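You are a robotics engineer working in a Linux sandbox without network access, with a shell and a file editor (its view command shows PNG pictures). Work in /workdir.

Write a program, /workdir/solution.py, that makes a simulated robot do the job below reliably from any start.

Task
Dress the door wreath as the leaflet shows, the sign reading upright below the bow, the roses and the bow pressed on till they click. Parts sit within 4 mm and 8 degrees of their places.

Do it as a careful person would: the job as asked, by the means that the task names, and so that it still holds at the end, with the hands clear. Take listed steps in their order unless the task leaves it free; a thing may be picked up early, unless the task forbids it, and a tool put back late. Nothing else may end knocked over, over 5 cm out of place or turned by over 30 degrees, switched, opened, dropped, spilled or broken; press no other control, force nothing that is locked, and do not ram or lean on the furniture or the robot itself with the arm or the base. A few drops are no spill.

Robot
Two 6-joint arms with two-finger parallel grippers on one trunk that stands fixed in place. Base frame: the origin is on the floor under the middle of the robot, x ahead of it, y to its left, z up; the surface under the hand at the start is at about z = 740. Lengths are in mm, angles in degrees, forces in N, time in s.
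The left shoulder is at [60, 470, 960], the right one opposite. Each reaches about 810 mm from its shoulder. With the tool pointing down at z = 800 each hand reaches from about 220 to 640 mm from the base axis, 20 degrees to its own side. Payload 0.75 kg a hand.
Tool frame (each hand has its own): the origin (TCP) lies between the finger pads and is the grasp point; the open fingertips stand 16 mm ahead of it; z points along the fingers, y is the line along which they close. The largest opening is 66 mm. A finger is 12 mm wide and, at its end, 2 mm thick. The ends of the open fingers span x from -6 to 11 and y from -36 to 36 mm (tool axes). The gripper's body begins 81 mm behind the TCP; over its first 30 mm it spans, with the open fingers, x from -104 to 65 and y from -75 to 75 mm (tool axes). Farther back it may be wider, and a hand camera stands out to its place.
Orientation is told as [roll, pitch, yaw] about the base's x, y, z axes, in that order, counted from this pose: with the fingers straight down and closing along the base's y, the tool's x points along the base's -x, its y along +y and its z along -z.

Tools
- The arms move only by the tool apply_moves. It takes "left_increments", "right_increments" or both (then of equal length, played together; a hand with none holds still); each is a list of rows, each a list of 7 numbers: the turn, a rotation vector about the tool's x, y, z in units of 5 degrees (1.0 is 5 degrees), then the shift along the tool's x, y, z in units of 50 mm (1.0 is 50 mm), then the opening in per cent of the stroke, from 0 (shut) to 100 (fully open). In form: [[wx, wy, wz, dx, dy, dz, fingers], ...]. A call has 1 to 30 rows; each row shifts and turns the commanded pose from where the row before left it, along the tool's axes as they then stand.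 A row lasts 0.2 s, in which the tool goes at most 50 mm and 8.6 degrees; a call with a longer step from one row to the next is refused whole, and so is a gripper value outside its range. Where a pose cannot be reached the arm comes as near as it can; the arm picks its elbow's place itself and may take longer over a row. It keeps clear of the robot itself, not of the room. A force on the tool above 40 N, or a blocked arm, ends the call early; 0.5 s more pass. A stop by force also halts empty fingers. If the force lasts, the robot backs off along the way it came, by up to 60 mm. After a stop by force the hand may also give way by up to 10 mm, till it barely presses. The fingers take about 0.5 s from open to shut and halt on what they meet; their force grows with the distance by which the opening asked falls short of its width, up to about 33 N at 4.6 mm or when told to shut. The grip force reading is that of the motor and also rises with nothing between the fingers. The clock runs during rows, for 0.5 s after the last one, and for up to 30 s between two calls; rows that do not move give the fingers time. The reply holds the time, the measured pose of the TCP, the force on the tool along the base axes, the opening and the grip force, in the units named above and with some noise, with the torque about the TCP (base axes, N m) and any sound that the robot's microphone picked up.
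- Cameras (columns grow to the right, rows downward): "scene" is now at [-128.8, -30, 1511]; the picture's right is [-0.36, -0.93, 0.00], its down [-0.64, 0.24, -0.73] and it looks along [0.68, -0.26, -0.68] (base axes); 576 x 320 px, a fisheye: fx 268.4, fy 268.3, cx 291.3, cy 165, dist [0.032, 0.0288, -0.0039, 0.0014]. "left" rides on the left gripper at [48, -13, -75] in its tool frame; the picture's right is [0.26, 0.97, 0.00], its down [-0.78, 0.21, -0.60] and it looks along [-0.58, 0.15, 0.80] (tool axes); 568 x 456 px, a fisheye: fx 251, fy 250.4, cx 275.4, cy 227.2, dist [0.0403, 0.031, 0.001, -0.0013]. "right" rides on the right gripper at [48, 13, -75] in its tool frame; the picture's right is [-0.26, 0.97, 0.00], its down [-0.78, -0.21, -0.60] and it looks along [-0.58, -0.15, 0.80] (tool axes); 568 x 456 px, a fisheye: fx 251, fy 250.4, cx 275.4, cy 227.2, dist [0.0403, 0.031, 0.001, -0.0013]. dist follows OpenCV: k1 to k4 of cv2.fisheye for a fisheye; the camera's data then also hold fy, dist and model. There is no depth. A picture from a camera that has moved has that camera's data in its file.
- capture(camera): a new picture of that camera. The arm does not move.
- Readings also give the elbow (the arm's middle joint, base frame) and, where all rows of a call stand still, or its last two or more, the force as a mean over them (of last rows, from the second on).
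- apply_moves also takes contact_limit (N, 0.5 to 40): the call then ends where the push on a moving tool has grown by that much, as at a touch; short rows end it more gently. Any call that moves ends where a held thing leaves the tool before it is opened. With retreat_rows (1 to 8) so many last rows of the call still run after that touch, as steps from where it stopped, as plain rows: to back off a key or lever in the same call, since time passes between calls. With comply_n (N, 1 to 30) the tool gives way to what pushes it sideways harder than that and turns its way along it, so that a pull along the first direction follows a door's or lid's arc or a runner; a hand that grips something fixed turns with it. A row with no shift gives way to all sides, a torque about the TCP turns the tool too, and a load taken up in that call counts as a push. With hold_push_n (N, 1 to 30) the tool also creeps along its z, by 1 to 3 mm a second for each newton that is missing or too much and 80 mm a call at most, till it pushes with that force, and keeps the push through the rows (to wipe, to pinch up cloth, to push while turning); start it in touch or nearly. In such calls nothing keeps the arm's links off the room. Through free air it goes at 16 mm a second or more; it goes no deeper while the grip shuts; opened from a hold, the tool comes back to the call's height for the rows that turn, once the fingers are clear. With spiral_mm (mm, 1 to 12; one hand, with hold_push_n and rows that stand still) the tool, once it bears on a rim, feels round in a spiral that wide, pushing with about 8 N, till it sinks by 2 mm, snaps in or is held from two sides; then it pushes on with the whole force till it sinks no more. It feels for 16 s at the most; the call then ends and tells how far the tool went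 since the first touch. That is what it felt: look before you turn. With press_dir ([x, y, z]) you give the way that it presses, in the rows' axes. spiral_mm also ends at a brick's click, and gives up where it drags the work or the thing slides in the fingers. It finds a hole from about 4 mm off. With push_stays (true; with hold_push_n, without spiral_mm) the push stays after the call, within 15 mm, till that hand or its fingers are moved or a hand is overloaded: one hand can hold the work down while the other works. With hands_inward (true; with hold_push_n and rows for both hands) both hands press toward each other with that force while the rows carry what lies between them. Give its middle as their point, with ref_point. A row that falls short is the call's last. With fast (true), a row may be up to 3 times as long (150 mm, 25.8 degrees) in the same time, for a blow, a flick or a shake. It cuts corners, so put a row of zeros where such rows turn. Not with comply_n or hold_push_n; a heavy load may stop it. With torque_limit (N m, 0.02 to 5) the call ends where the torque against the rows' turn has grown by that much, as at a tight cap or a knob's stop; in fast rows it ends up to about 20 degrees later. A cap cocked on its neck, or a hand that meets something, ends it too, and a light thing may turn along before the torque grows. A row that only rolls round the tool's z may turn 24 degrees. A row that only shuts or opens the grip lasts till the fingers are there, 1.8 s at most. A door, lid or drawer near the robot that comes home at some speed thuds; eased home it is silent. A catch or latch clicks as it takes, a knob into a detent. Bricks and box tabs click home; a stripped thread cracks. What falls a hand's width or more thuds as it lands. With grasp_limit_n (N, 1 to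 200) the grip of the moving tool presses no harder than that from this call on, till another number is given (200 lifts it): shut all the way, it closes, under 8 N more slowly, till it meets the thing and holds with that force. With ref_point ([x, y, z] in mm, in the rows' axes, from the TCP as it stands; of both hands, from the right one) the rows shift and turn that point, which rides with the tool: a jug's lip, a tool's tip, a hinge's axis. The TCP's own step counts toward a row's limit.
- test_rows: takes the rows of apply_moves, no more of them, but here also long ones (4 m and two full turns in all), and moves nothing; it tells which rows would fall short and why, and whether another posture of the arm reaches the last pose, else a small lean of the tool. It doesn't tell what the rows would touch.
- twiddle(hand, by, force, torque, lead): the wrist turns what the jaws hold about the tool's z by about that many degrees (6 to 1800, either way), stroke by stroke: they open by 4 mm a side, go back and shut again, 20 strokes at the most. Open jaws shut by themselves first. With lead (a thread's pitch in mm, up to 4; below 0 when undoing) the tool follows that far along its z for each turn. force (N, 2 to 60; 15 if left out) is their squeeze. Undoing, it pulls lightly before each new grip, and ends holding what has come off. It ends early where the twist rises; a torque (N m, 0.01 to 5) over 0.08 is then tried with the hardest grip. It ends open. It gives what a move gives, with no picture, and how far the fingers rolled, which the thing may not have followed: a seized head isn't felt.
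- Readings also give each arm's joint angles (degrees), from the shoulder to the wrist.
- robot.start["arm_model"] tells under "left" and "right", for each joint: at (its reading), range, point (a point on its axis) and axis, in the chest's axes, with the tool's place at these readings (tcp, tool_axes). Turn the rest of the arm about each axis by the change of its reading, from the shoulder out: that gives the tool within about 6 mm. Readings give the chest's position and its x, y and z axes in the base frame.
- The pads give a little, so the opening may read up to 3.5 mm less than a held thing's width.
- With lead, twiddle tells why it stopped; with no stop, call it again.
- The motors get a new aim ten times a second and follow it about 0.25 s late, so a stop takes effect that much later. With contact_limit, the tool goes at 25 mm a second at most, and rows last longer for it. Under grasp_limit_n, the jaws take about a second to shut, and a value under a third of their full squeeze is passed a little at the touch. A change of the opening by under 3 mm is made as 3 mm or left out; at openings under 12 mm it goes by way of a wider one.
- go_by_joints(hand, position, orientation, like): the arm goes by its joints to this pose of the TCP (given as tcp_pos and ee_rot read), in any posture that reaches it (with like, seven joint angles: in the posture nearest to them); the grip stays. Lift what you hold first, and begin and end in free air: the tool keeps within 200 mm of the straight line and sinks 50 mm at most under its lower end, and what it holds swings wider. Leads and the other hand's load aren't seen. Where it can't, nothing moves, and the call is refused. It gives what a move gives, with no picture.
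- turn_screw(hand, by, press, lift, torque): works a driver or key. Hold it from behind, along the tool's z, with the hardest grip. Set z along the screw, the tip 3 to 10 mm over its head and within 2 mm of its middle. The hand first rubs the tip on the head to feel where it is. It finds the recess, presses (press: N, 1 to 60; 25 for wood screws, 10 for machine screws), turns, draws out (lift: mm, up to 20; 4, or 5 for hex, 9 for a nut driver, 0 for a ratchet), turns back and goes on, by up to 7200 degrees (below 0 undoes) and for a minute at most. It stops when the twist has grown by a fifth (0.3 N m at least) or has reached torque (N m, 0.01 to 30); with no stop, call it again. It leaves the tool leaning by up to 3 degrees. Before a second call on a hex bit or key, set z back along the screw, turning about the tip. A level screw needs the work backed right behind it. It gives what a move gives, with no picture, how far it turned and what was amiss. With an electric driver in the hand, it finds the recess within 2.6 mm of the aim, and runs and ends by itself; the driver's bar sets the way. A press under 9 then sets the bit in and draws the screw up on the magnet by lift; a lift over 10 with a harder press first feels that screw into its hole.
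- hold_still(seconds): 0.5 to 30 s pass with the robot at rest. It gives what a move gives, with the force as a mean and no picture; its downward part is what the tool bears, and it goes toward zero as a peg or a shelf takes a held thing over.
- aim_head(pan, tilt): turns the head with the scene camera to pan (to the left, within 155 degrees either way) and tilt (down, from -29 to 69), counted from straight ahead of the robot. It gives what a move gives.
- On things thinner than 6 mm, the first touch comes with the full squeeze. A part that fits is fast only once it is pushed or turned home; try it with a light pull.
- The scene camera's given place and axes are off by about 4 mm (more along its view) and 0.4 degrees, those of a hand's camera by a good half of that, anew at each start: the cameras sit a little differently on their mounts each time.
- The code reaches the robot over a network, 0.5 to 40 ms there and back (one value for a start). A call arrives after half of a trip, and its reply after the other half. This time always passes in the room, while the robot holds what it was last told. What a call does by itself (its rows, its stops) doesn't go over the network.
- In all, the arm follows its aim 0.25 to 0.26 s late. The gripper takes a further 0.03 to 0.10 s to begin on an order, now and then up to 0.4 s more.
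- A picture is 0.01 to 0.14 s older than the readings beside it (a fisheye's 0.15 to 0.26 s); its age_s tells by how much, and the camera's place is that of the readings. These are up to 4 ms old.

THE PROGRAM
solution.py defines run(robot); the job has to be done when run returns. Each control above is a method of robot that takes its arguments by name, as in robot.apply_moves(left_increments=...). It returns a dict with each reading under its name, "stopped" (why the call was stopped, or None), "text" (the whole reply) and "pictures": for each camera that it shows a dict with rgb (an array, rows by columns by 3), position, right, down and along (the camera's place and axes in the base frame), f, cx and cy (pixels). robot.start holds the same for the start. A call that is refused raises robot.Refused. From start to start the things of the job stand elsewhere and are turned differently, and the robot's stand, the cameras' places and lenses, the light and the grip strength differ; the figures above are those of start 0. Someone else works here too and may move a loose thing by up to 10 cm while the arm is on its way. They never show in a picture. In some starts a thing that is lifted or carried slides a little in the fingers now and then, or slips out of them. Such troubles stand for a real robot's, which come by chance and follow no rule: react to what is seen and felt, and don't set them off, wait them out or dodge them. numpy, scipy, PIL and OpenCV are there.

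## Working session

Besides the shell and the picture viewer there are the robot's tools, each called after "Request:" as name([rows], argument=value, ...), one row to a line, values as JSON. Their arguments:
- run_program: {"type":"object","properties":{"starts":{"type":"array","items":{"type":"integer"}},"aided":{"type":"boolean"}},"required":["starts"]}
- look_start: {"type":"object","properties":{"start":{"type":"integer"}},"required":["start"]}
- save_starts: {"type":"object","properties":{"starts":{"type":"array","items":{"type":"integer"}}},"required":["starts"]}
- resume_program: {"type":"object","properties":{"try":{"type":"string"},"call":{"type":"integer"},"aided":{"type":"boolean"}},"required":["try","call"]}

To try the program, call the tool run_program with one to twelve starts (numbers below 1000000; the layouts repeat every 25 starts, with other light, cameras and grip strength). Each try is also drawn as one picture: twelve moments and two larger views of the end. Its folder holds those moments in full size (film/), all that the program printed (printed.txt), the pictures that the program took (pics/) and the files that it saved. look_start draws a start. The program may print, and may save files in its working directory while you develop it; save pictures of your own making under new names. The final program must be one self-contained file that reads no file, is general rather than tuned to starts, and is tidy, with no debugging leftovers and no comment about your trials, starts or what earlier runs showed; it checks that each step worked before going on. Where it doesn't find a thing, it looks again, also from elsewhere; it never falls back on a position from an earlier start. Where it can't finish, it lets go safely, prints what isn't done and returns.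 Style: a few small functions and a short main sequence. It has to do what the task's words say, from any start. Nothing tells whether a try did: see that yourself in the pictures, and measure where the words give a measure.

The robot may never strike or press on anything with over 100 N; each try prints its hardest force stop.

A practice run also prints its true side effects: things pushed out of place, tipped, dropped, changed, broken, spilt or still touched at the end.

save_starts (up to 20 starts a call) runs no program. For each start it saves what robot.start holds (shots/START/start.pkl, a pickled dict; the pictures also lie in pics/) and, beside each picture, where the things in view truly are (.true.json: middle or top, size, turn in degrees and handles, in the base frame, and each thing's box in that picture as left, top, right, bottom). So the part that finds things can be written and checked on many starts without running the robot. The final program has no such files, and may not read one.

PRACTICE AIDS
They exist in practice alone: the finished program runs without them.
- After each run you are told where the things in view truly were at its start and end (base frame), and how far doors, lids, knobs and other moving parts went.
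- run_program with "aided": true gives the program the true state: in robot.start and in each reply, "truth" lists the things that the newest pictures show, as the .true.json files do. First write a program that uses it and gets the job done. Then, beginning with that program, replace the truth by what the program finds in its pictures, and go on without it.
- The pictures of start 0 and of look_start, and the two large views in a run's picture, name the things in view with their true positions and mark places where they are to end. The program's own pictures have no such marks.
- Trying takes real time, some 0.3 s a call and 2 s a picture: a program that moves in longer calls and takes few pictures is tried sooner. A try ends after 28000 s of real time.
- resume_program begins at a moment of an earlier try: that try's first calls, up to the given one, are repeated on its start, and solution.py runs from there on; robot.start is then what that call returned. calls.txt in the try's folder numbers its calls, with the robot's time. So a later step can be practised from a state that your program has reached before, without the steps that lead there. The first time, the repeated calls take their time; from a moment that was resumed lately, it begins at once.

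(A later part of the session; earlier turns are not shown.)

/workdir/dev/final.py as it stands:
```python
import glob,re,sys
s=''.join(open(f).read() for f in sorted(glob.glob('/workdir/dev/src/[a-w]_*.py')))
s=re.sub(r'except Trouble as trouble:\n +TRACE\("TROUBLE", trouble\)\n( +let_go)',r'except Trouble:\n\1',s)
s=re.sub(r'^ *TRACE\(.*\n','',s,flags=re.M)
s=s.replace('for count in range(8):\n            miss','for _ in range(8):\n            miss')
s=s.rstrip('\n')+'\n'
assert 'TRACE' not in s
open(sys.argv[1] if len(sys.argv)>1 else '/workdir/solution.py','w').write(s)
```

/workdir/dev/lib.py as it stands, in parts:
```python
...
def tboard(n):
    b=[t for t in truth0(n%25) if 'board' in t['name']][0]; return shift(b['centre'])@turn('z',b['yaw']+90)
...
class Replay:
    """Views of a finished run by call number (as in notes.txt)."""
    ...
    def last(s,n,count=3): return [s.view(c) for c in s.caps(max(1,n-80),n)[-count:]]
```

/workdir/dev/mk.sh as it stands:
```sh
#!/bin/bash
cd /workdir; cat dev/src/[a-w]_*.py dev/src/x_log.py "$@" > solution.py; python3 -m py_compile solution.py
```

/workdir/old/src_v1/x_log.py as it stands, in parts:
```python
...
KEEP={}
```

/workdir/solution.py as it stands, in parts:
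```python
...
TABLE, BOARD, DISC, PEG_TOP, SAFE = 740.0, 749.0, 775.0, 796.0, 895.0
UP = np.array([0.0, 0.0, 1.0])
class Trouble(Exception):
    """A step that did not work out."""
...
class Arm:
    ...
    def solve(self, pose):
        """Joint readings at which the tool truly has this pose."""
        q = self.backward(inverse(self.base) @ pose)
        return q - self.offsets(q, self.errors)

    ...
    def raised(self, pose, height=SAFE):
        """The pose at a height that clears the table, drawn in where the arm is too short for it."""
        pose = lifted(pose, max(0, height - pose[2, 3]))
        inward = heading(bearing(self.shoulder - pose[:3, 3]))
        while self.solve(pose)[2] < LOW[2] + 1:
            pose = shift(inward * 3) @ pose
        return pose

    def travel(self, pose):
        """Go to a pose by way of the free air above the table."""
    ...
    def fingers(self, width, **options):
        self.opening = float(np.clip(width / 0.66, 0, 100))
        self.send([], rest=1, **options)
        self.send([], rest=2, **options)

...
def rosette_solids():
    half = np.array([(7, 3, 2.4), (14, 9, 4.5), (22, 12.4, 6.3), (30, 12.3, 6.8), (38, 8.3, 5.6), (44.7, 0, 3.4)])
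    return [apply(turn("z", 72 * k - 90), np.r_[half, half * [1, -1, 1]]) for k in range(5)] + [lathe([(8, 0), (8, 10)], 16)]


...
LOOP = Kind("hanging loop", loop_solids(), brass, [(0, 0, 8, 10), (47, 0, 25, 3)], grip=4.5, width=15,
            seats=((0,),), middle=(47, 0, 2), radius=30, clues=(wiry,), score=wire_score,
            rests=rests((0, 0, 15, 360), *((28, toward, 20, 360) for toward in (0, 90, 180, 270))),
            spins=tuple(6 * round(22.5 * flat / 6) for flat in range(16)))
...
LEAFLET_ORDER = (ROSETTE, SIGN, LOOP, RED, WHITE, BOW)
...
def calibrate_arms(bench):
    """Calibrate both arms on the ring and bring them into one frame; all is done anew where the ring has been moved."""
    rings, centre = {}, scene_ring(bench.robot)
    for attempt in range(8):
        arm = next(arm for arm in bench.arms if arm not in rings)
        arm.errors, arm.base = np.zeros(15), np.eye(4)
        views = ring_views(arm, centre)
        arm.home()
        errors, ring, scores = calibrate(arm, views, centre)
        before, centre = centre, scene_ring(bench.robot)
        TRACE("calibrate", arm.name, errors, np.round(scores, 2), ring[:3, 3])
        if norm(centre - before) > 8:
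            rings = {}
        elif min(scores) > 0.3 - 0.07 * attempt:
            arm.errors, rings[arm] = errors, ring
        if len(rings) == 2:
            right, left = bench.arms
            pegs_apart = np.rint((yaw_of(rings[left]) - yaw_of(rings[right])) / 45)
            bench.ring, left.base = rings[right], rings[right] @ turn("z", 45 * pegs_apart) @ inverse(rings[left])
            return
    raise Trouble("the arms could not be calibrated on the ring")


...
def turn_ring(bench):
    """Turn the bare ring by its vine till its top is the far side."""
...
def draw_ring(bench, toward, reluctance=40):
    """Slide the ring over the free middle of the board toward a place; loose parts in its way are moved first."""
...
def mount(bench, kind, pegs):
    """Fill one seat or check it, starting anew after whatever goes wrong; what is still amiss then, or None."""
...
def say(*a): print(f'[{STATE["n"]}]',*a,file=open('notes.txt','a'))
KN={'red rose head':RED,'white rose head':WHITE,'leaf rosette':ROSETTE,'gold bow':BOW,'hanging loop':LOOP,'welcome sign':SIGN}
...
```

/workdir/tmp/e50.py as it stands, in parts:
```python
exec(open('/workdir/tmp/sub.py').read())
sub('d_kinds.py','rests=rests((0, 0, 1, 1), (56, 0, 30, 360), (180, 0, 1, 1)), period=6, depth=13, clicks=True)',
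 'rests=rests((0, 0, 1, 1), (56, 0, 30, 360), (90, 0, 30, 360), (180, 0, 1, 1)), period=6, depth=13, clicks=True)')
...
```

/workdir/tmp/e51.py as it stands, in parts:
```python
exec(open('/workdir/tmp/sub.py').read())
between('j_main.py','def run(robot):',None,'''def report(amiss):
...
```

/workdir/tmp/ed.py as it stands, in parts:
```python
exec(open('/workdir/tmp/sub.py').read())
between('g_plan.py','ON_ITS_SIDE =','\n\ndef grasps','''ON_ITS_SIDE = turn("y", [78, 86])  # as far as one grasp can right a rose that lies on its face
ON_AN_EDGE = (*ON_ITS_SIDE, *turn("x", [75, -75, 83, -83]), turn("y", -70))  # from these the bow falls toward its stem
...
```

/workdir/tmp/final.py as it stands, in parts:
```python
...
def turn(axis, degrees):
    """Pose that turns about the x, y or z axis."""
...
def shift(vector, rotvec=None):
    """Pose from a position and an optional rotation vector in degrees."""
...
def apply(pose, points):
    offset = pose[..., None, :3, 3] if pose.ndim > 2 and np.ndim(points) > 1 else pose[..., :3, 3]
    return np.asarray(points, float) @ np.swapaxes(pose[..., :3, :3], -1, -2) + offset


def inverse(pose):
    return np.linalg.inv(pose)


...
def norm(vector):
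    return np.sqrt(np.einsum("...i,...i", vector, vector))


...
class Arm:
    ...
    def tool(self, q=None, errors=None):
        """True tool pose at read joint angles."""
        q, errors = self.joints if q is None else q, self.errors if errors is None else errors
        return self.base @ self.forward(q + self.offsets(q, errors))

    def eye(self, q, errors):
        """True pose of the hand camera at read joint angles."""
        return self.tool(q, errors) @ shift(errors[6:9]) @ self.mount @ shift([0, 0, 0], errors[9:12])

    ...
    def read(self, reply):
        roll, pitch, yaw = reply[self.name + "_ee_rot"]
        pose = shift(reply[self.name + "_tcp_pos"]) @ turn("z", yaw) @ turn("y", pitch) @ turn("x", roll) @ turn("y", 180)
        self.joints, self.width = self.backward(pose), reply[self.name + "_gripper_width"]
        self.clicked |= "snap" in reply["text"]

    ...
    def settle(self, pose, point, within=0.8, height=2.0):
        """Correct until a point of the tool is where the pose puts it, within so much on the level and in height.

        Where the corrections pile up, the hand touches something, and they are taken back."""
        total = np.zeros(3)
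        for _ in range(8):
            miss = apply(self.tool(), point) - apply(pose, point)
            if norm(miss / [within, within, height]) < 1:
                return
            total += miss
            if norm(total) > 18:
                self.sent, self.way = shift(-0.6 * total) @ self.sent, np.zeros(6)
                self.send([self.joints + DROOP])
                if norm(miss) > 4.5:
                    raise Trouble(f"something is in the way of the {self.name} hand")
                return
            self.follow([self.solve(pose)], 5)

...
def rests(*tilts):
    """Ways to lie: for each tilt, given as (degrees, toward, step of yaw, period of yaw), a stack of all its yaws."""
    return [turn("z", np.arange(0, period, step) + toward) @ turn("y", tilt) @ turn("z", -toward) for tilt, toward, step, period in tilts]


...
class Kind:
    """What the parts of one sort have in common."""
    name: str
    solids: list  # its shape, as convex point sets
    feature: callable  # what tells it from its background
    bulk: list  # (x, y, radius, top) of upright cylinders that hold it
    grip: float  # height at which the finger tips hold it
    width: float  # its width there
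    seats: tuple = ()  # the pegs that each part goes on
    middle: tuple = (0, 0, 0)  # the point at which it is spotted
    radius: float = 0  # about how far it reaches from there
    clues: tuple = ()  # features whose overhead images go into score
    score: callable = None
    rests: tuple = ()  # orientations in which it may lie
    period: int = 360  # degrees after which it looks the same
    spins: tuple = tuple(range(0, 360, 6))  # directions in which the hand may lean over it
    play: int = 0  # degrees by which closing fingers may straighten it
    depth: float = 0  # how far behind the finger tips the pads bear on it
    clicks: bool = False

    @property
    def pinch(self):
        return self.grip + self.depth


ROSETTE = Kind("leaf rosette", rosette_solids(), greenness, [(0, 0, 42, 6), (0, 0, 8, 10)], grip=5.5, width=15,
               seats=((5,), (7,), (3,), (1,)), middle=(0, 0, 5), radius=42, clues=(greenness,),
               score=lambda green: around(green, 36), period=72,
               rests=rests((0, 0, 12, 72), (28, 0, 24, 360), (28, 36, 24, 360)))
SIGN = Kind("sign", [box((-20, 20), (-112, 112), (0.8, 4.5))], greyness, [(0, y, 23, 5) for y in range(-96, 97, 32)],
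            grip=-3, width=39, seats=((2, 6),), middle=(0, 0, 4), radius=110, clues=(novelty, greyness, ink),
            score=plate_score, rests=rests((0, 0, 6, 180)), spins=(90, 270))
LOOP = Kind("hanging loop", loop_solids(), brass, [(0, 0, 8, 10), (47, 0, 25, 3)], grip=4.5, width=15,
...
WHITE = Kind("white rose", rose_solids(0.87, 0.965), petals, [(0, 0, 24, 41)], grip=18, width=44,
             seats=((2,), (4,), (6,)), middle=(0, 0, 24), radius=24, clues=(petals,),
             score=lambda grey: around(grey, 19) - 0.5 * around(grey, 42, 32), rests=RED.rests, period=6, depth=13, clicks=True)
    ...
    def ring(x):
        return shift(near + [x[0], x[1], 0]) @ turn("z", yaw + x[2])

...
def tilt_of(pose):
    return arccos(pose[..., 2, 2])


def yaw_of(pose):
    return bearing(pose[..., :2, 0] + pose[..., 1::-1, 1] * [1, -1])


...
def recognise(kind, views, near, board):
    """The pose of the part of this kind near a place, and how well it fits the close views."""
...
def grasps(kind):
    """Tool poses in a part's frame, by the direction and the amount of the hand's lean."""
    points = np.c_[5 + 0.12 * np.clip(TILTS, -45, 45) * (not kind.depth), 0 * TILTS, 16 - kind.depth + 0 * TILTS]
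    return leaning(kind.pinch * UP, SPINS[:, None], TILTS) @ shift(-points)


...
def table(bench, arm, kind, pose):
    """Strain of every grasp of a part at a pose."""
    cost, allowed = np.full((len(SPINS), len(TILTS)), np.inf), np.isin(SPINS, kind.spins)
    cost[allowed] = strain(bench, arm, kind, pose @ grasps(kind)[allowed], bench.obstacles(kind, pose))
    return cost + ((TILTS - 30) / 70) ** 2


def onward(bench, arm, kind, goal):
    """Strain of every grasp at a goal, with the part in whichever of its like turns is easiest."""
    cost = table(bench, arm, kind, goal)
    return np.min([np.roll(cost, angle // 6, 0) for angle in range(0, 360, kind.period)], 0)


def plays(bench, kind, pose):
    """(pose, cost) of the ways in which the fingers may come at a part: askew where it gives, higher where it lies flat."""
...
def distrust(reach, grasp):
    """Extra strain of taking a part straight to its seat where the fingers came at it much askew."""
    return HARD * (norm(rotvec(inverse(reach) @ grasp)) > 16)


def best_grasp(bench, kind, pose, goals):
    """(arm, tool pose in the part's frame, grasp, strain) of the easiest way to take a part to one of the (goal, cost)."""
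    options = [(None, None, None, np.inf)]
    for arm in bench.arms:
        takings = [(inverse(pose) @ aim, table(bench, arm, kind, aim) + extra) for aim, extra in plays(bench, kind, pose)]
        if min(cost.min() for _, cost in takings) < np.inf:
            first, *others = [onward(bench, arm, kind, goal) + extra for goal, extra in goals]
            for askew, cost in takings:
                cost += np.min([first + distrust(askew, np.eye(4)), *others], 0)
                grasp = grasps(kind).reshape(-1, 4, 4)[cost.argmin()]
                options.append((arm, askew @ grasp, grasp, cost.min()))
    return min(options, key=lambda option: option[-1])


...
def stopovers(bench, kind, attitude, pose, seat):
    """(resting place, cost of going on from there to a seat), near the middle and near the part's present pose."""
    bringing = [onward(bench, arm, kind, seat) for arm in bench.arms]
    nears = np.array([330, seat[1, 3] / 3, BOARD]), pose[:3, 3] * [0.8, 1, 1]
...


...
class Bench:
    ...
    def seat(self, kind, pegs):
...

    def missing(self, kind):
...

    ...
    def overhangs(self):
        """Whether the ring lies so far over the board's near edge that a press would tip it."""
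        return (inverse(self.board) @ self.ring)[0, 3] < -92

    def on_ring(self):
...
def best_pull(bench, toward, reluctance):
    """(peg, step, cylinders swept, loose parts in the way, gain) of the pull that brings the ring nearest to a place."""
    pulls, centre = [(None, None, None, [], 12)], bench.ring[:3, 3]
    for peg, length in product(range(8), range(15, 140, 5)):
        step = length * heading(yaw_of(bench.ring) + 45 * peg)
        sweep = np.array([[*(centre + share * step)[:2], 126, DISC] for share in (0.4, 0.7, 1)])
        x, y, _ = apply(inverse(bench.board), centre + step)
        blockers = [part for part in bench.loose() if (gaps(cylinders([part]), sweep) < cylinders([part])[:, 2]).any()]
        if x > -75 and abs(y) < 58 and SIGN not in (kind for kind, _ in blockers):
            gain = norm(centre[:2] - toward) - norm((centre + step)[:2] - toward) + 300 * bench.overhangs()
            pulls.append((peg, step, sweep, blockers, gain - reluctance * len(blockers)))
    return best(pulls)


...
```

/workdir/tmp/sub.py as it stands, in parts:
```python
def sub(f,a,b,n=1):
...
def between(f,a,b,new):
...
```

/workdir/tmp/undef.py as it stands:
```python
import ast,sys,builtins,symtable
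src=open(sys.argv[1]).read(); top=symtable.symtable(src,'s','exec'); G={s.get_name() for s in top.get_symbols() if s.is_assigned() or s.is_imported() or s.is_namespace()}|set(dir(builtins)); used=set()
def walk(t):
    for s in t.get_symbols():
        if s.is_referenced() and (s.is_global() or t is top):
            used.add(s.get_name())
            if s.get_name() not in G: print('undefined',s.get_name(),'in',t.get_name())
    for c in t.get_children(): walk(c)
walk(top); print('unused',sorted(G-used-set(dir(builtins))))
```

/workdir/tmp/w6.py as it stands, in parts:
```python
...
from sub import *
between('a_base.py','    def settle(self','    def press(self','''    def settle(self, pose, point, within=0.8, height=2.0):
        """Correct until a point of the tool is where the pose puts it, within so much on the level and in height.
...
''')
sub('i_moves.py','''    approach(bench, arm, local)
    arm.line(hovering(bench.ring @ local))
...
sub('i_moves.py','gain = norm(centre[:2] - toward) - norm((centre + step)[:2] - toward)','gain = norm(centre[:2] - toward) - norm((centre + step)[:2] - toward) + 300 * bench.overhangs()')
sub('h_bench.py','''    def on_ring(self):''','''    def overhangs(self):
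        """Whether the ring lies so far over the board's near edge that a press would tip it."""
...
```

View /workdir/tmp/b.png

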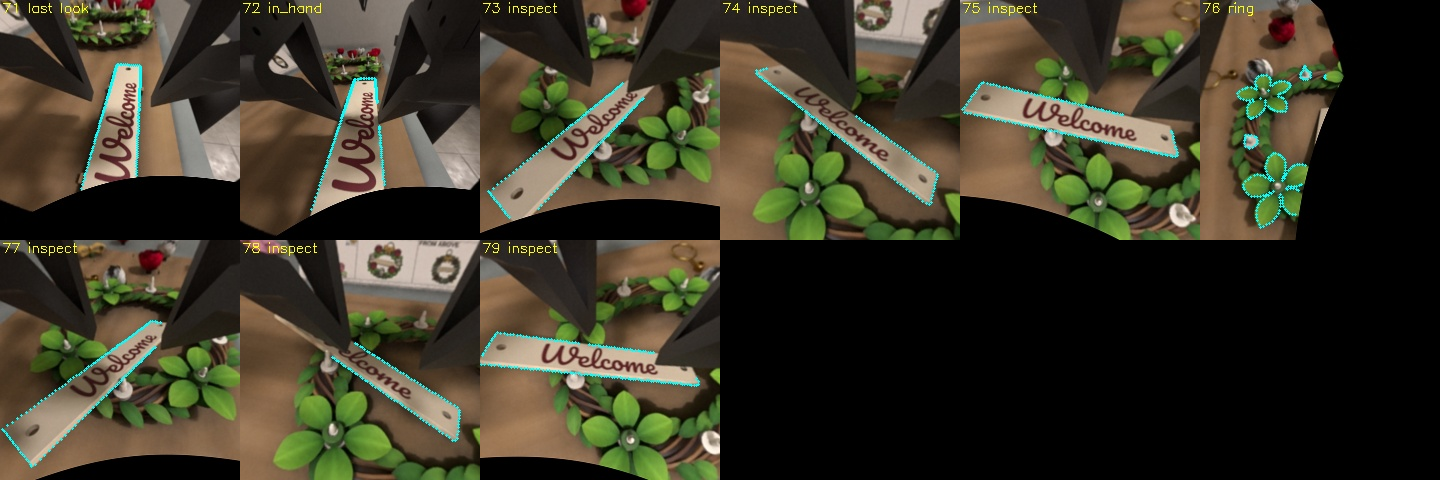

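```bash
cd /workdir; for r in 049 050; do for d in runs/${r}_start*; do echo -n "$d "; grep -h "reach bow\|reach loop" $d/notes.txt | sed -E 's/([0-9]+\.[0-9])[0-9]+/\1/g' | tr '\n' ' ' | cut -c1-150; grep -h "plan bow" $d/notes.txt | tail -1; done; done; grep -l "left the tool\|slipped" runs/0[345]*/notes.txt
```

```text
runs/049_start29 [1287] reach bow (0,) right [2.1, inf] [1403] reach bow (0,) right [2.1, inf] 
[1447] plan bow 1 right 3.2
runs/049_start31 [1196] reach bow (0,) right [1.3, 0.6] 
[1242] plan bow 1 right 3.1
runs/049_start32 [1262] reach bow (0,) right [3.3, 1.6] [1350] reach bow (0,) right [1.3, 3.3] 
[1396] plan bow 1 right 3.5
runs/049_start33 [1291] reach bow (0,) right [2.3, 2.0] 
[1398] plan bow 1 right 3.2
runs/049_start34 [1336] reach bow (0,) right [2.1, 1.2] 
[1381] plan bow 1 right 4.8
runs/049_start35 [1255] reach bow (0,) right [2.0, 1.5] 
[1300] plan bow 1 right 4.7
runs/049_start36 [1348] reach bow (0,) right [2.0, 2.6] 
[1443] plan bow 1 right 3.0
runs/049_start38 [1183] reach bow (0,) right [1.3, 3.3] 
[1230] plan bow 1 right 2.7
runs/049_start39 [1492] reach bow (0,) right [1.7, 1.0] 
[1602] plan bow 1 right 3.3
runs/049_start40 [1492] reach bow (0,) right [4.0, 1.2] 
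[1589] plan bow 1 right 5.7
runs/049_start42 [1292] reach bow (0,) right [1.2, 0.7] 
[1360] plan bow 1 right 5.7
runs/049_start43 [1250] reach bow (0,) right [0.8, 11.3] 
[1356] plan bow 1 right 1.6
runs/050_start50 [1252] reach bow (0,) right [1.1, 6.8] 
[1300] plan bow 1 right 1.8
runs/050_start51 [1490] reach bow (0,) right [inf, 15.7] [2268] reach bow (0,) right [inf, 12.8] 
[2607] plan bow 145 right 18.6
runs/050_start52 [1257] reach bow (0,) right [1.2, 5.9] 
[1399] plan bow 1 right 2.0
runs/050_start53 runs/050_start55 [1203] reach bow (0,) right [1.9, 1.2] 
[1301] plan bow 1 right 3.1
runs/050_start62 [1290] reach bow (0,) right [2.9, 2.1] 
[1358] plan bow 145 right 8.7
runs/050_start66 [1437] reach bow (0,) right [inf, 0.6] 
[1512] plan bow 1 right 4.7
runs/050_start69 [1285] reach bow (0,) right [4.0, 0.5] [1463] reach bow (0,) right [4.4, 0.5] 
[1507] plan bow 1 right 5.3
runs/050_start70 [1267] reach bow (0,) right [inf, inf] 
[1361] plan bow 1 right 4.7
runs/050_start71 [1311] reach bow (0,) right [2.3, 1.7] 
[1446] plan bow 1 right 3.4
runs/050_start72 [1416] reach bow (0,) right [3.5, 1.3] [1540] reach bow (0,) right [1.4, 2.5] 
[1687] plan bow 1 right 3.1
runs/050_start73 [1335] reach bow (0,) right [inf, 0.7] 
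[1568] plan bow 1 left 7.7
runs/035_start16/notes.txt
runs/035_start24/notes.txt
runs/037_start2/notes.txt
runs/049_start36/notes.txt
runs/050_start53/notes.txt
```

```bash
cd /workdir; for f in $(grep -l "left the tool\|slipped" runs/0[345]*/notes.txt); do echo == $f; grep -B3 -A6 "left the tool\|slipped" $f | grep -v settle | cut -c1-170 | head -14; done | head -150; cat dev/res.py
```

```text
== runs/035_start16/notes.txt
[1629] grab bow 12.8 [-0.6  0.3 -0.2] [26.8 43.5 78.2 -3.2 44.4 -3.3]
[1632] in_hand bow 0.44 [-0.6 -0.8 -0.2] [1.1 0.2 0.1] #262
[1632] goal 109 18.3
[1635]    >> [] stopped in row 6 (right hand): the held thing left the tool; the commanded pose is now the measured one
[1635] TROUBLE the right arm stopped short: stopped in row 6 (right hand): the held thing left the tool; the commanded pose is now the measured one
[1656] inspect bow 0.56 [ 557.  -224.1  748.5] 0 -63 parterr [-0.3  7.7 -0.5] T 0 yaw 1 #265
[1656] within grasp [0.3109554069213108, inf, inf]
[1666] ring 0.63 [367.2 118.9 775. ] 2.5 [ 0.2 -0.   0.2] ringerr [-5.8  5.9] 1.5 #266
[1666] check hanging loop 0.47 [-0.7  0.5  1.5] 9.3 0.5 ringerr [-5.8  5.9] 1.5 parterr [-6.1  8.9 10.4] T 8 yaw 1 #269
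[1666] plan bow 1 None inf
[1666] plan bow 73 right 19.5
== runs/035_start24/notes.txt
[287] plan bow 1 right 7.0
[293] last look bow 0.39 [-0.7  0.4  0.2] parterr [-1.7  9.6 13.2] T 48 yaw 0 #28
[299] grab bow 12.9 [2.  0.1 2.5] [ -2.1  44.3  96.8 111.3  25.6 -70.9]
[300]    >> [] stopped in row 3 (right hand): the held thing left the tool; the commanded pose is now the measured one
[300] TROUBLE the right arm stopped short: stopped in row 3 (right hand): the held thing left the tool; the commanded pose is now the measured one
[321] inspect bow 0.45 [ 638.8 -380.2  742.9] 45 -100 parterr [-0.3  9.7 12.9] T 48 yaw -1 #31
[321] within grasp [1.8504123549949618, 21.84661469165203, inf]
[333] ring 0.65 [421.8  28.9 775. ] -0.7 [0.1 0.1 0.2] ringerr [-2.2 -3.1] 0.3 #32
[333] check hanging loop 0.48 [-0.8 -0.7  2. ] 9.7 1.7 ringerr [-2.2 -3.1] 0.3 parterr [-2.5 -3.  11.8] T 9 yaw 1 #35
[333] plan bow 1 right 11.3
[333] plan bow 73 right 8.4
== runs/037_start2/notes.txt
[528] grab leaf rosette 13.9 [-0.5  0.5 -0. ] [18.4 48.4 73.3 -8.4 35.5 13.4]
[531] in_hand leaf rosette 0.49 [0.8 0.3 0.2] [-1.1  0.4 -1. ] #61
[531] goal 0 1.0
[533]    >> [] stopped in row 8 (left hand): the held thing left the tool; the commanded pose is now the measured one
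[533] TROUBLE the left arm stopped short: stopped in row 8 (left hand): the held thing left the tool; the commanded pose is now the measured one
[553] inspect leaf rosette 0.3 [579.2 125.6 749.7] 1 162 parterr [ 4.4 -5.3  0.7] T 0 yaw -1 #64
[573] ring 0.55 [427.2 -52.3 774.7] -0.0 [ 0.1  0.3 -1.1] ringerr [ 1.2 -3.3] -1.0 #65
[573] note right [('red', 448, -350, 0.98), ('red', 364, -263, 0.98), ('red', 322, -422, 0.97), ('red', 562, -497, 0.92), ('han', 628, -275, 0.98), ('bow', 709, -311, 0.9
[592] ring 0.55 [427.  -52.7 775.3] -0.2 [-0.1 -0.4  0.6] ringerr [ 1.  -3.7] -1.2 #66
[592] note left [('lea', 580, 124, 0.79), ('sig', 385, 193, 0.61)]
[606] inspect leaf rosette 0.53 [579.1 125.2 749.9] 0 18 parterr [ 4.4 -5.8  0.9] T 0 yaw -1 #69
--
[1402] grab bow 13.0 [ 0.5 -0.3 -0.5] [ 31.8  41.6  86.1 -29.5  64.6 121.8]
[1405] in_hand bow 0.36 [-0.3 -0.3 -0.3] [ 1.4 -0.1  0.9] #197
== runs/049_start36/notes.txt
[610] plan sign 1 left 2.0
[617] last look sign 0.75 [-0.1 -0.1  1.1] parterr [ 5.1 -0.1  0.5] T 0 yaw 0 #76
[623] grab sign 39.2 [ 0.5 -0.8  0.6] [ 29.5  26.2 117.8  27.2  32.4 -93.7]
[624]    >> [] stopped in row 7 (left hand): the held thing left the tool; the commanded pose is now the measured one
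[624] TROUBLE the left arm stopped short: stopped in row 7 (left hand): the held thing left the tool; the commanded pose is now the measured one
[645] inspect sign 0.66 [383.4 244.3 759.1] 0 -1 parterr [5.4 0.3 0.1] T 0 yaw 0 #79
[645] plan sign 1 left 3.3
[652] last look sign 0.77 [-0.5 -0.9  1. ] parterr [ 4.9 -0.6  1.1] T 0 yaw 0 #80
[659] grab sign 39.2 [0.5 0.4 0.8] [ 28.2  26.4 118.2  27.   33.4  84. ]
[662] in_hand sign 0.57 [-0.4  0.5 -0.1] [ 0.1 -0.1  0.2] #81
[662] goal 0 1.2
== runs/050_start53/notes.txt
[583] grab sign 39.0 [-1.2  0.6 -3.1] [   9.8   22.5  125.7   36.9   35.4 -111. ]
[586] in_hand sign 0.67 [ 0.7 -0.3  7.2] [ 0.8 -0.7  0. ] #72
[586] goal 0 0.6
[588]    >> [] stopped in row 16 (left hand): the held thing left the tool; the commanded pose is now the measured one
[588] TROUBLE the left arm stopped short: stopped in row 16 (left hand): the held thing left the tool; the commanded pose is now the measured one
[608] inspect sign 0.49 [456.2 102.  775.9] 19 -20 parterr [-4.8  2.  26.9] T 21 yaw 2 #75
[608] plan sign 1 None inf
[608] plan sign 73 None inf
[608] plan sign 145 None inf
[608] TROUBLE the sign is out of reach
[614] reach sign (2, 6) left [0.999438486051376, 0.6090286991952439]


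def resumed(robot, run, board, ring, placed):
    """A bench for a resumed try."""
    reply = robot.hold_still(seconds=0.5)
    pics = {n: robot.capture(camera=n)["pictures"][n] for n in ("right", "left")}
    robot.start = {**reply, "pictures": pics}
    bench = Bench(robot)
    TRACE("bench", bench=bench)
    for arm in bench.arms:
        arm.errors, arm.base, arm.mount = pickle.load(open(f'/workdir/runs/{run}/cal.pkl', 'rb'))[arm.name]
        arm.opening = min(100, arm.width / 0.66)
        arm.sent = arm.forward(arm.joints + DROOP)
    bench.board = shift([*board[:2], BOARD]) @ turn("z", board[2])
    bench.ring = shift([*ring[:2], DISC]) @ turn("z", ring[2])
    bench.placed = placed
    return bench


def truly(name, near=None):
    return [(t['centre'], t['yaw'], t['tilt']) for t in STATE['truth'] if name in t['name']]
ALL = [(k, p) for k in LEAFLET_ORDER for p in k.seats]
```

```bash
cd /workdir; cat > tmp/slides.py <<'E'
import glob,re,sys,numpy as np
for d in sorted(sum([glob.glob(f'/workdir/runs/{int(r):03d}_start*') for r in sys.argv[1:]],[])):
    out=[]
    try: L=open(d+'/notes.txt').read().split('\n')
    except: continue
    prev=0
    for l in L:
        m=re.match(r'\[(\d+)\] in_hand ([a-z ]+) ([\d.]+) \[([^\]]*)\] \[([^\]]*)\]',l)
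        if m:
            t=np.array(m[4].split(),float); r=np.array(m[5].split(),float)
            if (np.linalg.norm(t)>3.5 or np.linalg.norm(r)>7) and int(m[1])-prev>15: out.append(f'{m[1]} {m[2][:5]} {m[3]} {t} {r}'); prev=int(m[1])
    if out: print(d[14:],' | '.join(out))
E
python3 tmp/slides.py 35 36 37 38 39 40 41 49 50 | cut -c1-420
```

```text
037_start2 1642 bow 0.31 [ 0.5  2.2 -0.2] [-7.8  0.   3.2] | 1847 bow 0.29 [-0.   2.1  0.1] [-6.  -0.4  3.6]
050_start53 586 sign 0.67 [ 0.7 -0.3  7.2] [ 0.8 -0.7  0. ]
050_start72 288 leaf  0.53 [0.6 0.3 0.2] [4.1 0.  7.7]
```

```bash
cd /workdir; cat > tmp/e52.py <<'E'
exec(open('/workdir/tmp/sub.py').read())
# settle
sub('a_base.py','''        total = np.zeros(3)
        for count in range(8):
            miss = apply(self.tool(), point) - apply(pose, point)
''','''        total = miss = np.zeros(3)
        for count in range(8):
            before, miss = miss, apply(self.tool(), point) - apply(pose, point)
''')
sub('a_base.py','            total += miss\n','            total = miss + total * (norm(miss) > 0.6 * norm(before))\n')
sub('a_base.py','Where the corrections pile up, the hand','Where corrections pile up in vain, the hand')
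# deep pull
sub('h_bench.py','''        """Whether the ring lies so far over the board's near edge that a press would tip it."""
        return (inverse(self.board) @ self.ring)[0, 3] < -92
''','''        """Whether the ring lies so far over the board's near edge that pressing a rose on would tip it."""
        return self.missing(WHITE) > 0 and (inverse(self.board) @ self.ring)[0, 3] < -92
''')
sub('i_moves.py','''    pulls, centre = [(None, None, None, [], 12)], bench.ring[:3, 3]
''','''    pulls, centre = [(None, None, None, [], 12)], bench.ring[:3, 3]
    edge = 75 if bench.missing(WHITE) else np.clip(bench.board[0, 3] - 410, 75, 125)
''')
sub('i_moves.py','if x > -75 and abs(y) < 58','if x > -edge and abs(y) < 58')
# sign held off centre
sub('d_kinds.py','''    depth: float = 0  #''','''    offsets: tuple = (0,)  # places along its y at which it may be held
    depth: float = 0  #''')
sub('d_kinds.py','grip=-3, width=39','grip=-5, width=39')
sub('d_kinds.py','rests=rests((0, 0, 6, 180)), spins=(90, 270))','rests=rests((0, 0, 6, 180), (18, 90, 8, 360)), spins=(90, 270), offsets=range(-80, 81, 20))')
between('g_plan.py','    for arm in bench.arms:\n        takings','    return min(options','''    for arm, offset in product(bench.arms, kind.offsets):
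        hold = shift([0, offset, 0])
        takings = [(inverse(pose) @ aim, table(bench, arm, kind, aim @ hold) + extra) for aim, extra in plays(bench, kind, pose)]
        if min(cost.min() for _, cost in takings) < np.inf:
            first, *others = [onward(bench, arm, kind, goal @ hold) + extra for goal, extra in goals]
            for askew, cost in takings:
                cost += np.min([first + distrust(askew, np.eye(4)), *others], 0)
                grasp = hold @ grasps(kind).reshape(-1, 4, 4)[cost.argmin()]
                options.append((arm, askew @ grasp, grasp, cost.min() + abs(offset) / 15))
''')
E
python3 tmp/e52.py; sed -i "s/s=s.replace('for count in range(8):\\\\n            miss','for _ in range(8):\\\\n            miss')/s=s.replace('for count in range(8):\\\\n            before','for _ in range(8):\\\\n            before')/" dev/final.py; grep replace dev/final.py
cat > tmp/s53.py <<'E'
exec(open('/workdir/dev/lib.py').read())
R=Replay(50,53); V=R.last(608)
class B(Bench):
    def __init__(s): 
        s.arms=[R.arms['right'],R.arms['left']]; s.board=tboard(53)@shift([-4,0,0]); s.ring=shift([447,32,775])@turn('z',1); s.placed=[(ROSETTE,p) for p in ROSETTE.seats]; s.sightings=[];s.blocked=[];s.failed=[]
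b=B(); t0=time.time()
Q,s=recognise(SIGN,V,np.array([456,102,779.]),b.board); print(Q[:3,3],tilt_of(Q),yaw_of(Q),s,time.time()-t0)
t0=time.time(); arm,reach,grasp,c=best_grasp(b,SIGN,Q,[(b.seat(SIGN,(2,6)),0)]); print(arm and arm.name,c,grasp,time.time()-t0)
P=shift([377,347,759.]); t0=time.time(); arm,reach,grasp,c=best_grasp(b,SIGN,P,[(b.seat(SIGN,(2,6)),0)]); print(arm and arm.name,c,grasp,time.time()-t0)
t0=time.time(); g=stopovers(b,SIGN,np.eye(4),Q,b.seat(SIGN,(2,6))); arm,reach,grasp,c=best_grasp(b,SIGN,Q,[(b.seat(SIGN,(2,6)),0)]+g); print(len(g),c,time.time()-t0)
E
python3 tmp/s53.py; python3 tmp/f3.py sig
```

```text
s=s.replace('for count in range(8):\n            before','for _ in range(8):\n            before')
[456.22 102.02 775.89] 19.407801058338922 -20.136202149641065 0.5500427619065833 4.751160621643066
right 9.099695579283392 [[ -0.    -1.     0.     0.  ]
 [ -0.91   0.     0.42 -39.51]
 [ -0.42   0.    -0.91  12.88]
 [  0.     0.     0.     1.  ]] 0.36834049224853516
left 2.1895658507712423 [[ 0.    1.   -0.   -0.  ]
 [ 0.94 -0.   -0.34 -1.48]
 [-0.34  0.   -0.94 12.57]
 [ 0.    0.    0.    1.  ]] 0.36354613304138184
72 9.099695579283392 7.842993974685669
20_24 sign BAD 0 4 [ 0.6 -0.5  0.7] 0 0.68
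sign 16 err med/max 1.4 3.3 score min/10%/med [0.42 0.63 0.69] time 4.4
```

```bash
cd /workdir; cat > dev/drops.py <<'E'


# ---- practice: let parts go on the way
KEEP['limit']=3200
_approach=approach; DROP={'done':set(),'rng':None}
def approach(bench, arm, local):
    k=arm.load
    if DROP['rng'] is None: DROP['rng']=np.random.default_rng(int(abs(bench.arms[0].errors[0])*1e6)); DROP['at']={q:DROP['rng'].integers(1,len(q.seats)+1) for q in LEAFLET_ORDER}
    if k in DROPKINDS and k not in DROP['done'] and bench.missing(k)==DROP['at'][k] and norm((arm.tool()-bench.ring@local)[:2,3])>60:
        DROP['done'].add(k); rng=DROP['rng']
        qs=np.linspace(arm.solve(arm.raised(arm.tool())),arm.solve(arm.raised(bench.ring@local)),21)
        over=[q for q in qs if norm((arm.tool(q)-bench.ring)[:2,3])<150]
        pool=over if rng.random()<.75 and over else qs[3:]
        arm.travel(arm.raised(arm.tool(pool[rng.integers(len(pool))]),SAFE-10))
        arm.fingers(min(arm.width+12,66)); arm.fingers(0)
        bench.robot.hold_still(seconds=1); bench.robot.capture(camera='scene')
        c=[t for t in STATE['truth'] if KN.get(t['name']) is k]; p=arm.tool()[:3,3]
        say('DROP',k.name,'from',apply(inverse(bench.ring),p),[(apply(inverse(bench.ring),np.array(t['centre'],float)).round().tolist(),t['tilt']) for t in c])
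        raise Trouble(f"dropped the {k.name}")
    return _approach(bench,arm,local)
def dress(bench, amiss):
    turn_ring(bench); draw_ring(bench, (330, 0))
    for kind in (*LEAFLET_ORDER, LOOP, ROSETTE):
        for pegs in kind.seats:
            if amiss[kind,pegs] in (None,"not put on"):
                amiss[kind, pegs] = mount(bench, kind, pegs)
                if amiss[kind,pegs]: say('GAVE UP',kind.name,pegs,amiss[kind,pegs])
DROPKINDS=LEAFLET_ORDER
E
dev/mk.sh dev/drops.py; sed -i 's/    for attempt in range(8):\n        try:\n            if (kind/&/' solution.py; python3 - <<'E'
s=open('/workdir/solution.py').read(); a='''    for attempt in range(8):
        try:
            if (kind, pegs) not in'''; assert a in s
open('/workdir/solution.py','w').write(s.replace(a,a.replace('range(8)','range(5)')))
E
python3 tmp/undef.py solution.py
```

```text
unused []
```

Request:
run_program(starts=[76,78,79,82,83,85,89,91,75,93,96,81], aided=true)

```text
start 76: the program ran to its end; ended at 4990 s after 3200 calls; force stops 0; side effects: wr red1 is still touched; picture: runs/051_start76/film.png
truly, at the start (base frame, mm): vine ring middle [562.0, 23.0, 772.0], turned 4.0 degrees; leaf rosette middle [688.0, 371.0, 754.0], turned -157.0 degrees; leaf rosette middle [656.0, 239.0, 754.0], turned -65.0 degrees; leaf rosette middle [542.0, 359.0, 754.0], turned -40.0 degrees; leaf rosette middle [543.0, 241.0, 754.0], turned -15.0 degrees; welcome sign middle [419.0, 292.0, 761.0], turned -90.0 degrees; hanging loop middle [652.0, -173.0, 754.0], turned -90.0 degrees; red rose head middle [373.0, -3.0, 771.0], turned 155.0 degrees; red rose head middle [490.0, -248.0, 771.0], turned -90.0 degrees; red rose head middle [439.0, -428.0, 762.0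], turned 168.0 degrees; red rose head middle [567.0, -266.0, 771.0], turned 92.0 degrees; white rose head middle [370.0, -236.0, 769.0], turned 0.0 degrees; white rose head middle [553.0, -152.0, 769.0], turned -96.0 degrees; white rose head middle [487.0, -333.0, 769.0], turned -90.0 degrees; gold bow middle [674.0, -387.0, 758.0], turned 64.0 degrees; wreath board middle [534.0, 27.0, 749.0], turned -90.0 degrees
truly, at the end (base frame, mm): vine ring middle [458.0, -21.0, 772.0], turned -90.0 degrees; leaf rosette middle [525.0, 49.0, 780.0], turned -163.0 degrees; leaf rosette middle [528.0, -96.0, 780.0], turned -97.0 degrees; leaf rosette middle [388.0, 46.0, 780.0], turned -91.0 degrees; leaf rosette middle [385.0, -96.0, 780.0], turned -113.0 degrees; welcome sign middle [459.0, -21.0, 777.0], turned -90.0 degrees; hanging loop middle [590.0, -19.0, 777.0], turned -86.0 degrees; red rose head middle [529.0, 49.0, 808.0], turned 92.0 degrees; red rose head middle [423.0, -27.0, 768.0], turned -23.0 degrees; red rose head middle [388.0, 50.0, 808.0], turned 135.0 degrees; red rose head middle [529.0, -92.0, 808.0], turned 77.0 degrees; white rose head middle [459.0, 79.0, 807.0], turned -83.0 degrees; white rose head middle [458.0, -121.0, 807.0], turned 167.0 degrees; white rose head middle [358.0, -21.0, 807.0], turned -91.0 degrees; gold bow middle [529.0, -291.0, 763.0], turned 32.0 degrees; wreath board middle [534.0, 27.0, 749.0], turned -90.0 degrees
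419 dropped the leaf rosette
826 dropped the sign
977 dropped the hanging loop
1193 dropped the red rose
1246 the red rose is out of reach
1389 the red rose is out of reach
1528 the red rose is out of reach
1582 the red rose is out of reach
1637 the red rose is out of reach
1691 the red rose is out of reach
1745 the red rose is out of reach
1810 dropped the white rose
2116 the red rose is out of reach
2138 the red rose is out of reach
2159 the red rose is out of reach
2329 something is in the way of the left hand
2442 the bow did not get to its peg
2463 the red rose is out of reach
2484 the red rose is out of reach
2505 the red rose is out of reach
2746 the bow did not get to its peg
2779 something is in the way of the right hand
2801 the red rose is out of reach
2822 the red rose is out of reach
3064 the bow did not get to its peg
3096 something is in the way of the right hand
3117 the red rose is out of reach
3138 the red rose is out of reach
~~~~~~~~~^^^^^^^^^^^^^^^^^^^^^^^^^^^^^^^^^^^^^^^^^^^^^^^^
  File "solution.py", line 228, in settle
    self.follow([self.solve(pose)], 5)
    ~~~~~~~~~~~^^^^^^^^^^^^^^^^^^^^^^^
  File "solution.py", line 198, in follow
    self.send(commands, pace)
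    ~~~~~~~~~^^^^^^^^^^^^^^^^
  File "solution.py", line 184, in send
    reply = self.robot.apply_moves(**{self.name + "_increments": rows[first:first + 30]}, **options)
  File "solution.py", line 1772, in call
    assert STATE['n']<KEEP.get('limit',2700),'too many calls'
           ^^^^^^^^^^^^^^^^^^^^^^^^^^^^^^^^^
AssertionError: too many calls

start 78: the program ran to its end; ended at 5274 s after 3163 calls; force stops 0; side effects: none; picture: runs/051_start78/film.png
truly, at the start (base frame, mm): vine ring middle [490.0, 80.0, 772.0], turned -90.0 degrees; leaf rosette middle [668.0, 433.0, 754.0], turned 80.0 degrees; leaf rosette middle [640.0, 305.0, 754.0], turned -126.0 degrees; leaf rosette middle [487.0, 436.0, 754.0], turned -106.0 degrees; leaf rosette middle [504.0, 294.0, 754.0], turned -15.0 degrees; welcome sign middle [380.0, 345.0, 761.0], turned -90.0 degrees; hanging loop middle [612.0, -120.0, 754.0], turned -90.0 degrees; red rose head middle [365.0, -110.0, 771.0], turned -90.0 degrees; red rose head middle [473.0, -193.0, 771.0], turned -21.0 degrees; red rose head middle [343.0, -231.0, 771.0], turned 87.0 degrees; red rose head middle [593.0, -405.0, 762.0], turned 6.0 degrees; white rose head middle [440.0, -417.0, 760.0], turned 34.0 degrees; white rose head middle [513.0, -99.0, 769.0], turned 55.0 degrees; white rose head middle [447.0, -280.0, 769.0], turned -90.0 degrees; gold bow middle [649.0, -258.0, 763.0], turned 45.0 degrees; wreath board middle [495.0, 80.0, 749.0], turned -90.0 degrees
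truly, at the end (base frame, mm): vine ring middle [428.0, 40.0, 772.0], turned -87.0 degrees; leaf rosette middle [497.0, 118.0, 780.0], turned 56.0 degrees; leaf rosette middle [502.0, -30.0, 780.0], turned -87.0 degrees; leaf rosette middle [350.0, 106.0, 780.0], turned -159.0 degrees; leaf rosette middle [365.0, -35.0, 780.0], turned -15.0 degrees; welcome sign middle [427.0, 40.0, 777.0], turned -87.0 degrees; hanging loop middle [590.0, -4.0, 754.0], turned -85.0 degrees; red rose head middle [495.0, 115.0, 808.0], turned -24.0 degrees; red rose head middle [354.0, 107.0, 808.0], turned 69.0 degrees; red rose head middle [502.0, -27.0, 808.0], turned -143.0 degrees; red rose head middle [361.0, -34.0, 808.0], turned -170.0 degrees; white rose head middle [423.0, 140.0, 807.0], turned -25.0 degrees; white rose head middle [482.0, 39.0, 766.0], turned -8.0 degrees; white rose head middle [328.0, 35.0, 807.0], turned -88.0 degrees; gold bow middle [649.0, -258.0, 763.0], turned 45.0 degrees; folded pink t-shirt middle [495.0, 625.0, 771.0], turned -89.0 degrees
174 the fingers did not close on the peg as they should
198 the ring has been moved
342 dropped the leaf rosette
651 dropped the sign
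727 the fingers did not close on the peg as they should
841 dropped the hanging loop
929 the fingers did not close on the hanging loop as they should
968 the hanging loop is out of reach
1003 the hanging loop is out of reach
1038 the hanging loop is out of reach
1363 dropped the red rose
1603 dropped the white rose
1643 the white rose is out of reach
1751 the white rose is out of reach
1857 the white rose is out of reach
1896 the white rose is out of reach
1935 the white rose is out of reach
1987 something is in the way of the left hand
2027 the white rose is out of reach
2097 the hanging loop is out of reach
2132 the hanging loop is out of reach
2167 the hanging loop is out of reach
2202 the hanging loop is out of reach
2237 the hanging loop is out of reach
2243 the bow did not get to its peg
2312 the hanging loop is out of reach
2347 the hanging loop is out of reach
2382 the hanging loop is out of reach
2417 the hanging loop is out of reach
2452 the hanging loop is out of reach
2458 the bow did not get to its peg
2526 the hanging loop is out of reach
2561 the hanging loop is out of reach
2596 the hanging loop is out of reach
2631 the hanging loop is out of reach
2666 the hanging loop is out of reach
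2672 the bow did not get to its peg
2741 the hanging loop is out of reach
2776 the hanging loop is out of reach
2811 the hanging loop is out of reach
2846 the hanging loop is out of reach
2881 the hanging loop is out of reach
2887 the bow did not get to its peg
2956 the hanging loop is out of reach
2991 the hanging loop is out of reach
3026 the hanging loop is out of reach
3061 the hanging loop is out of reach
3096 the hanging loop is out of reach
3102 the bow did not get to its peg
Not done: the hanging loop on the top peg (the hanging loop is out of reach).
Not done: the white rose on the right peg (the white rose is out of reach).
Not done: the bow on the top peg (the bow did not get to its peg).

start 79: the program ran to its end; ended at 3825 s after 2595 calls; force stops 0; side effects: none; picture: runs/051_start79/film.png
truly, at the start (base frame, mm): vine ring middle [533.0, -64.0, 772.0], turned -91.0 degrees; leaf rosette middle [677.0, 284.0, 754.0], turned 16.0 degrees; leaf rosette middle [675.0, 131.0, 754.0], turned -63.0 degrees; leaf rosette middle [550.0, 268.0, 754.0], turned -41.0 degrees; leaf rosette middle [549.0, 149.0, 754.0], turned -16.0 degrees; welcome sign middle [426.0, 202.0, 761.0], turned -91.0 degrees; hanging loop middle [652.0, -266.0, 754.0], turned -91.0 degrees; red rose head middle [419.0, -252.0, 771.0], turned -145.0 degrees; red rose head middle [503.0, -523.0, 762.0], turned -49.0 degrees; red rose head middle [372.0, -431.0, 771.0], turned 92.0 degrees; red rose head middle [563.0, -363.0, 771.0], turned -5.0 degrees; white rose head middle [384.0, -365.0, 769.0], turned -3.0 degrees; white rose head middle [563.0, -274.0, 769.0], turned 49.0 degrees; white rose head middle [452.0, -423.0, 769.0], turned -166.0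 degrees; gold bow middle [704.0, -458.0, 763.0], turned 64.0 degrees; wreath board middle [538.0, -65.0, 749.0], turned -91.0 degrees
truly, at the end (base frame, mm): vine ring middle [481.0, -7.0, 772.0], turned -105.0 degrees; leaf rosette middle [571.0, 41.0, 780.0], turned -36.0 degrees; leaf rosette middle [529.0, -97.0, 780.0], turned -107.0 degrees; leaf rosette middle [431.0, 76.0, 780.0], turned -105.0 degrees; leaf rosette middle [393.0, -60.0, 780.0], turned -105.0 degrees; welcome sign middle [481.0, -6.0, 777.0], turned -105.0 degrees; hanging loop middle [609.0, -41.0, 779.0], turned -104.0 degrees; red rose head middle [568.0, 43.0, 808.0], turned -50.0 degrees; red rose head middle [530.0, -94.0, 808.0], turned 68.0 degrees; red rose head middle [394.0, -56.0, 808.0], turned -58.0 degrees; red rose head middle [431.0, 80.0, 808.0], turned -19.0 degrees; white rose head middle [384.0, 20.0, 807.0], turned -64.0 degrees; white rose head middle [507.0, 90.0, 807.0], turned 12.0 degrees; white rose head middle [454.0, -103.0, 807.0], turned -169.0 degrees; gold bow middle [565.0, -29.0, 800.0], turned -107.0 degrees; folded pink t-shirt middle [545.0, 475.0, 771.0], turned -89.0 degrees
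532 dropped the leaf rosette
657 dropped the sign
752 the left arm stopped short: out of reach
979 dropped the hanging loop
1014 the fingers did not close on the hanging loop as they should
1128 the hanging loop is out of reach
1531 dropped the red rose
1906 dropped the white rose
2014 the white rose would not go onto its peg
2295 dropped the bow
2429 the right arm stopped short: out of reach
2436 the right arm stopped short: out of reach
The wreath is dressed.

start 82: the program ran to its end; ended at 4538 s after 3200 calls; force stops 0; side effects: none; picture: runs/051_start82/film.png
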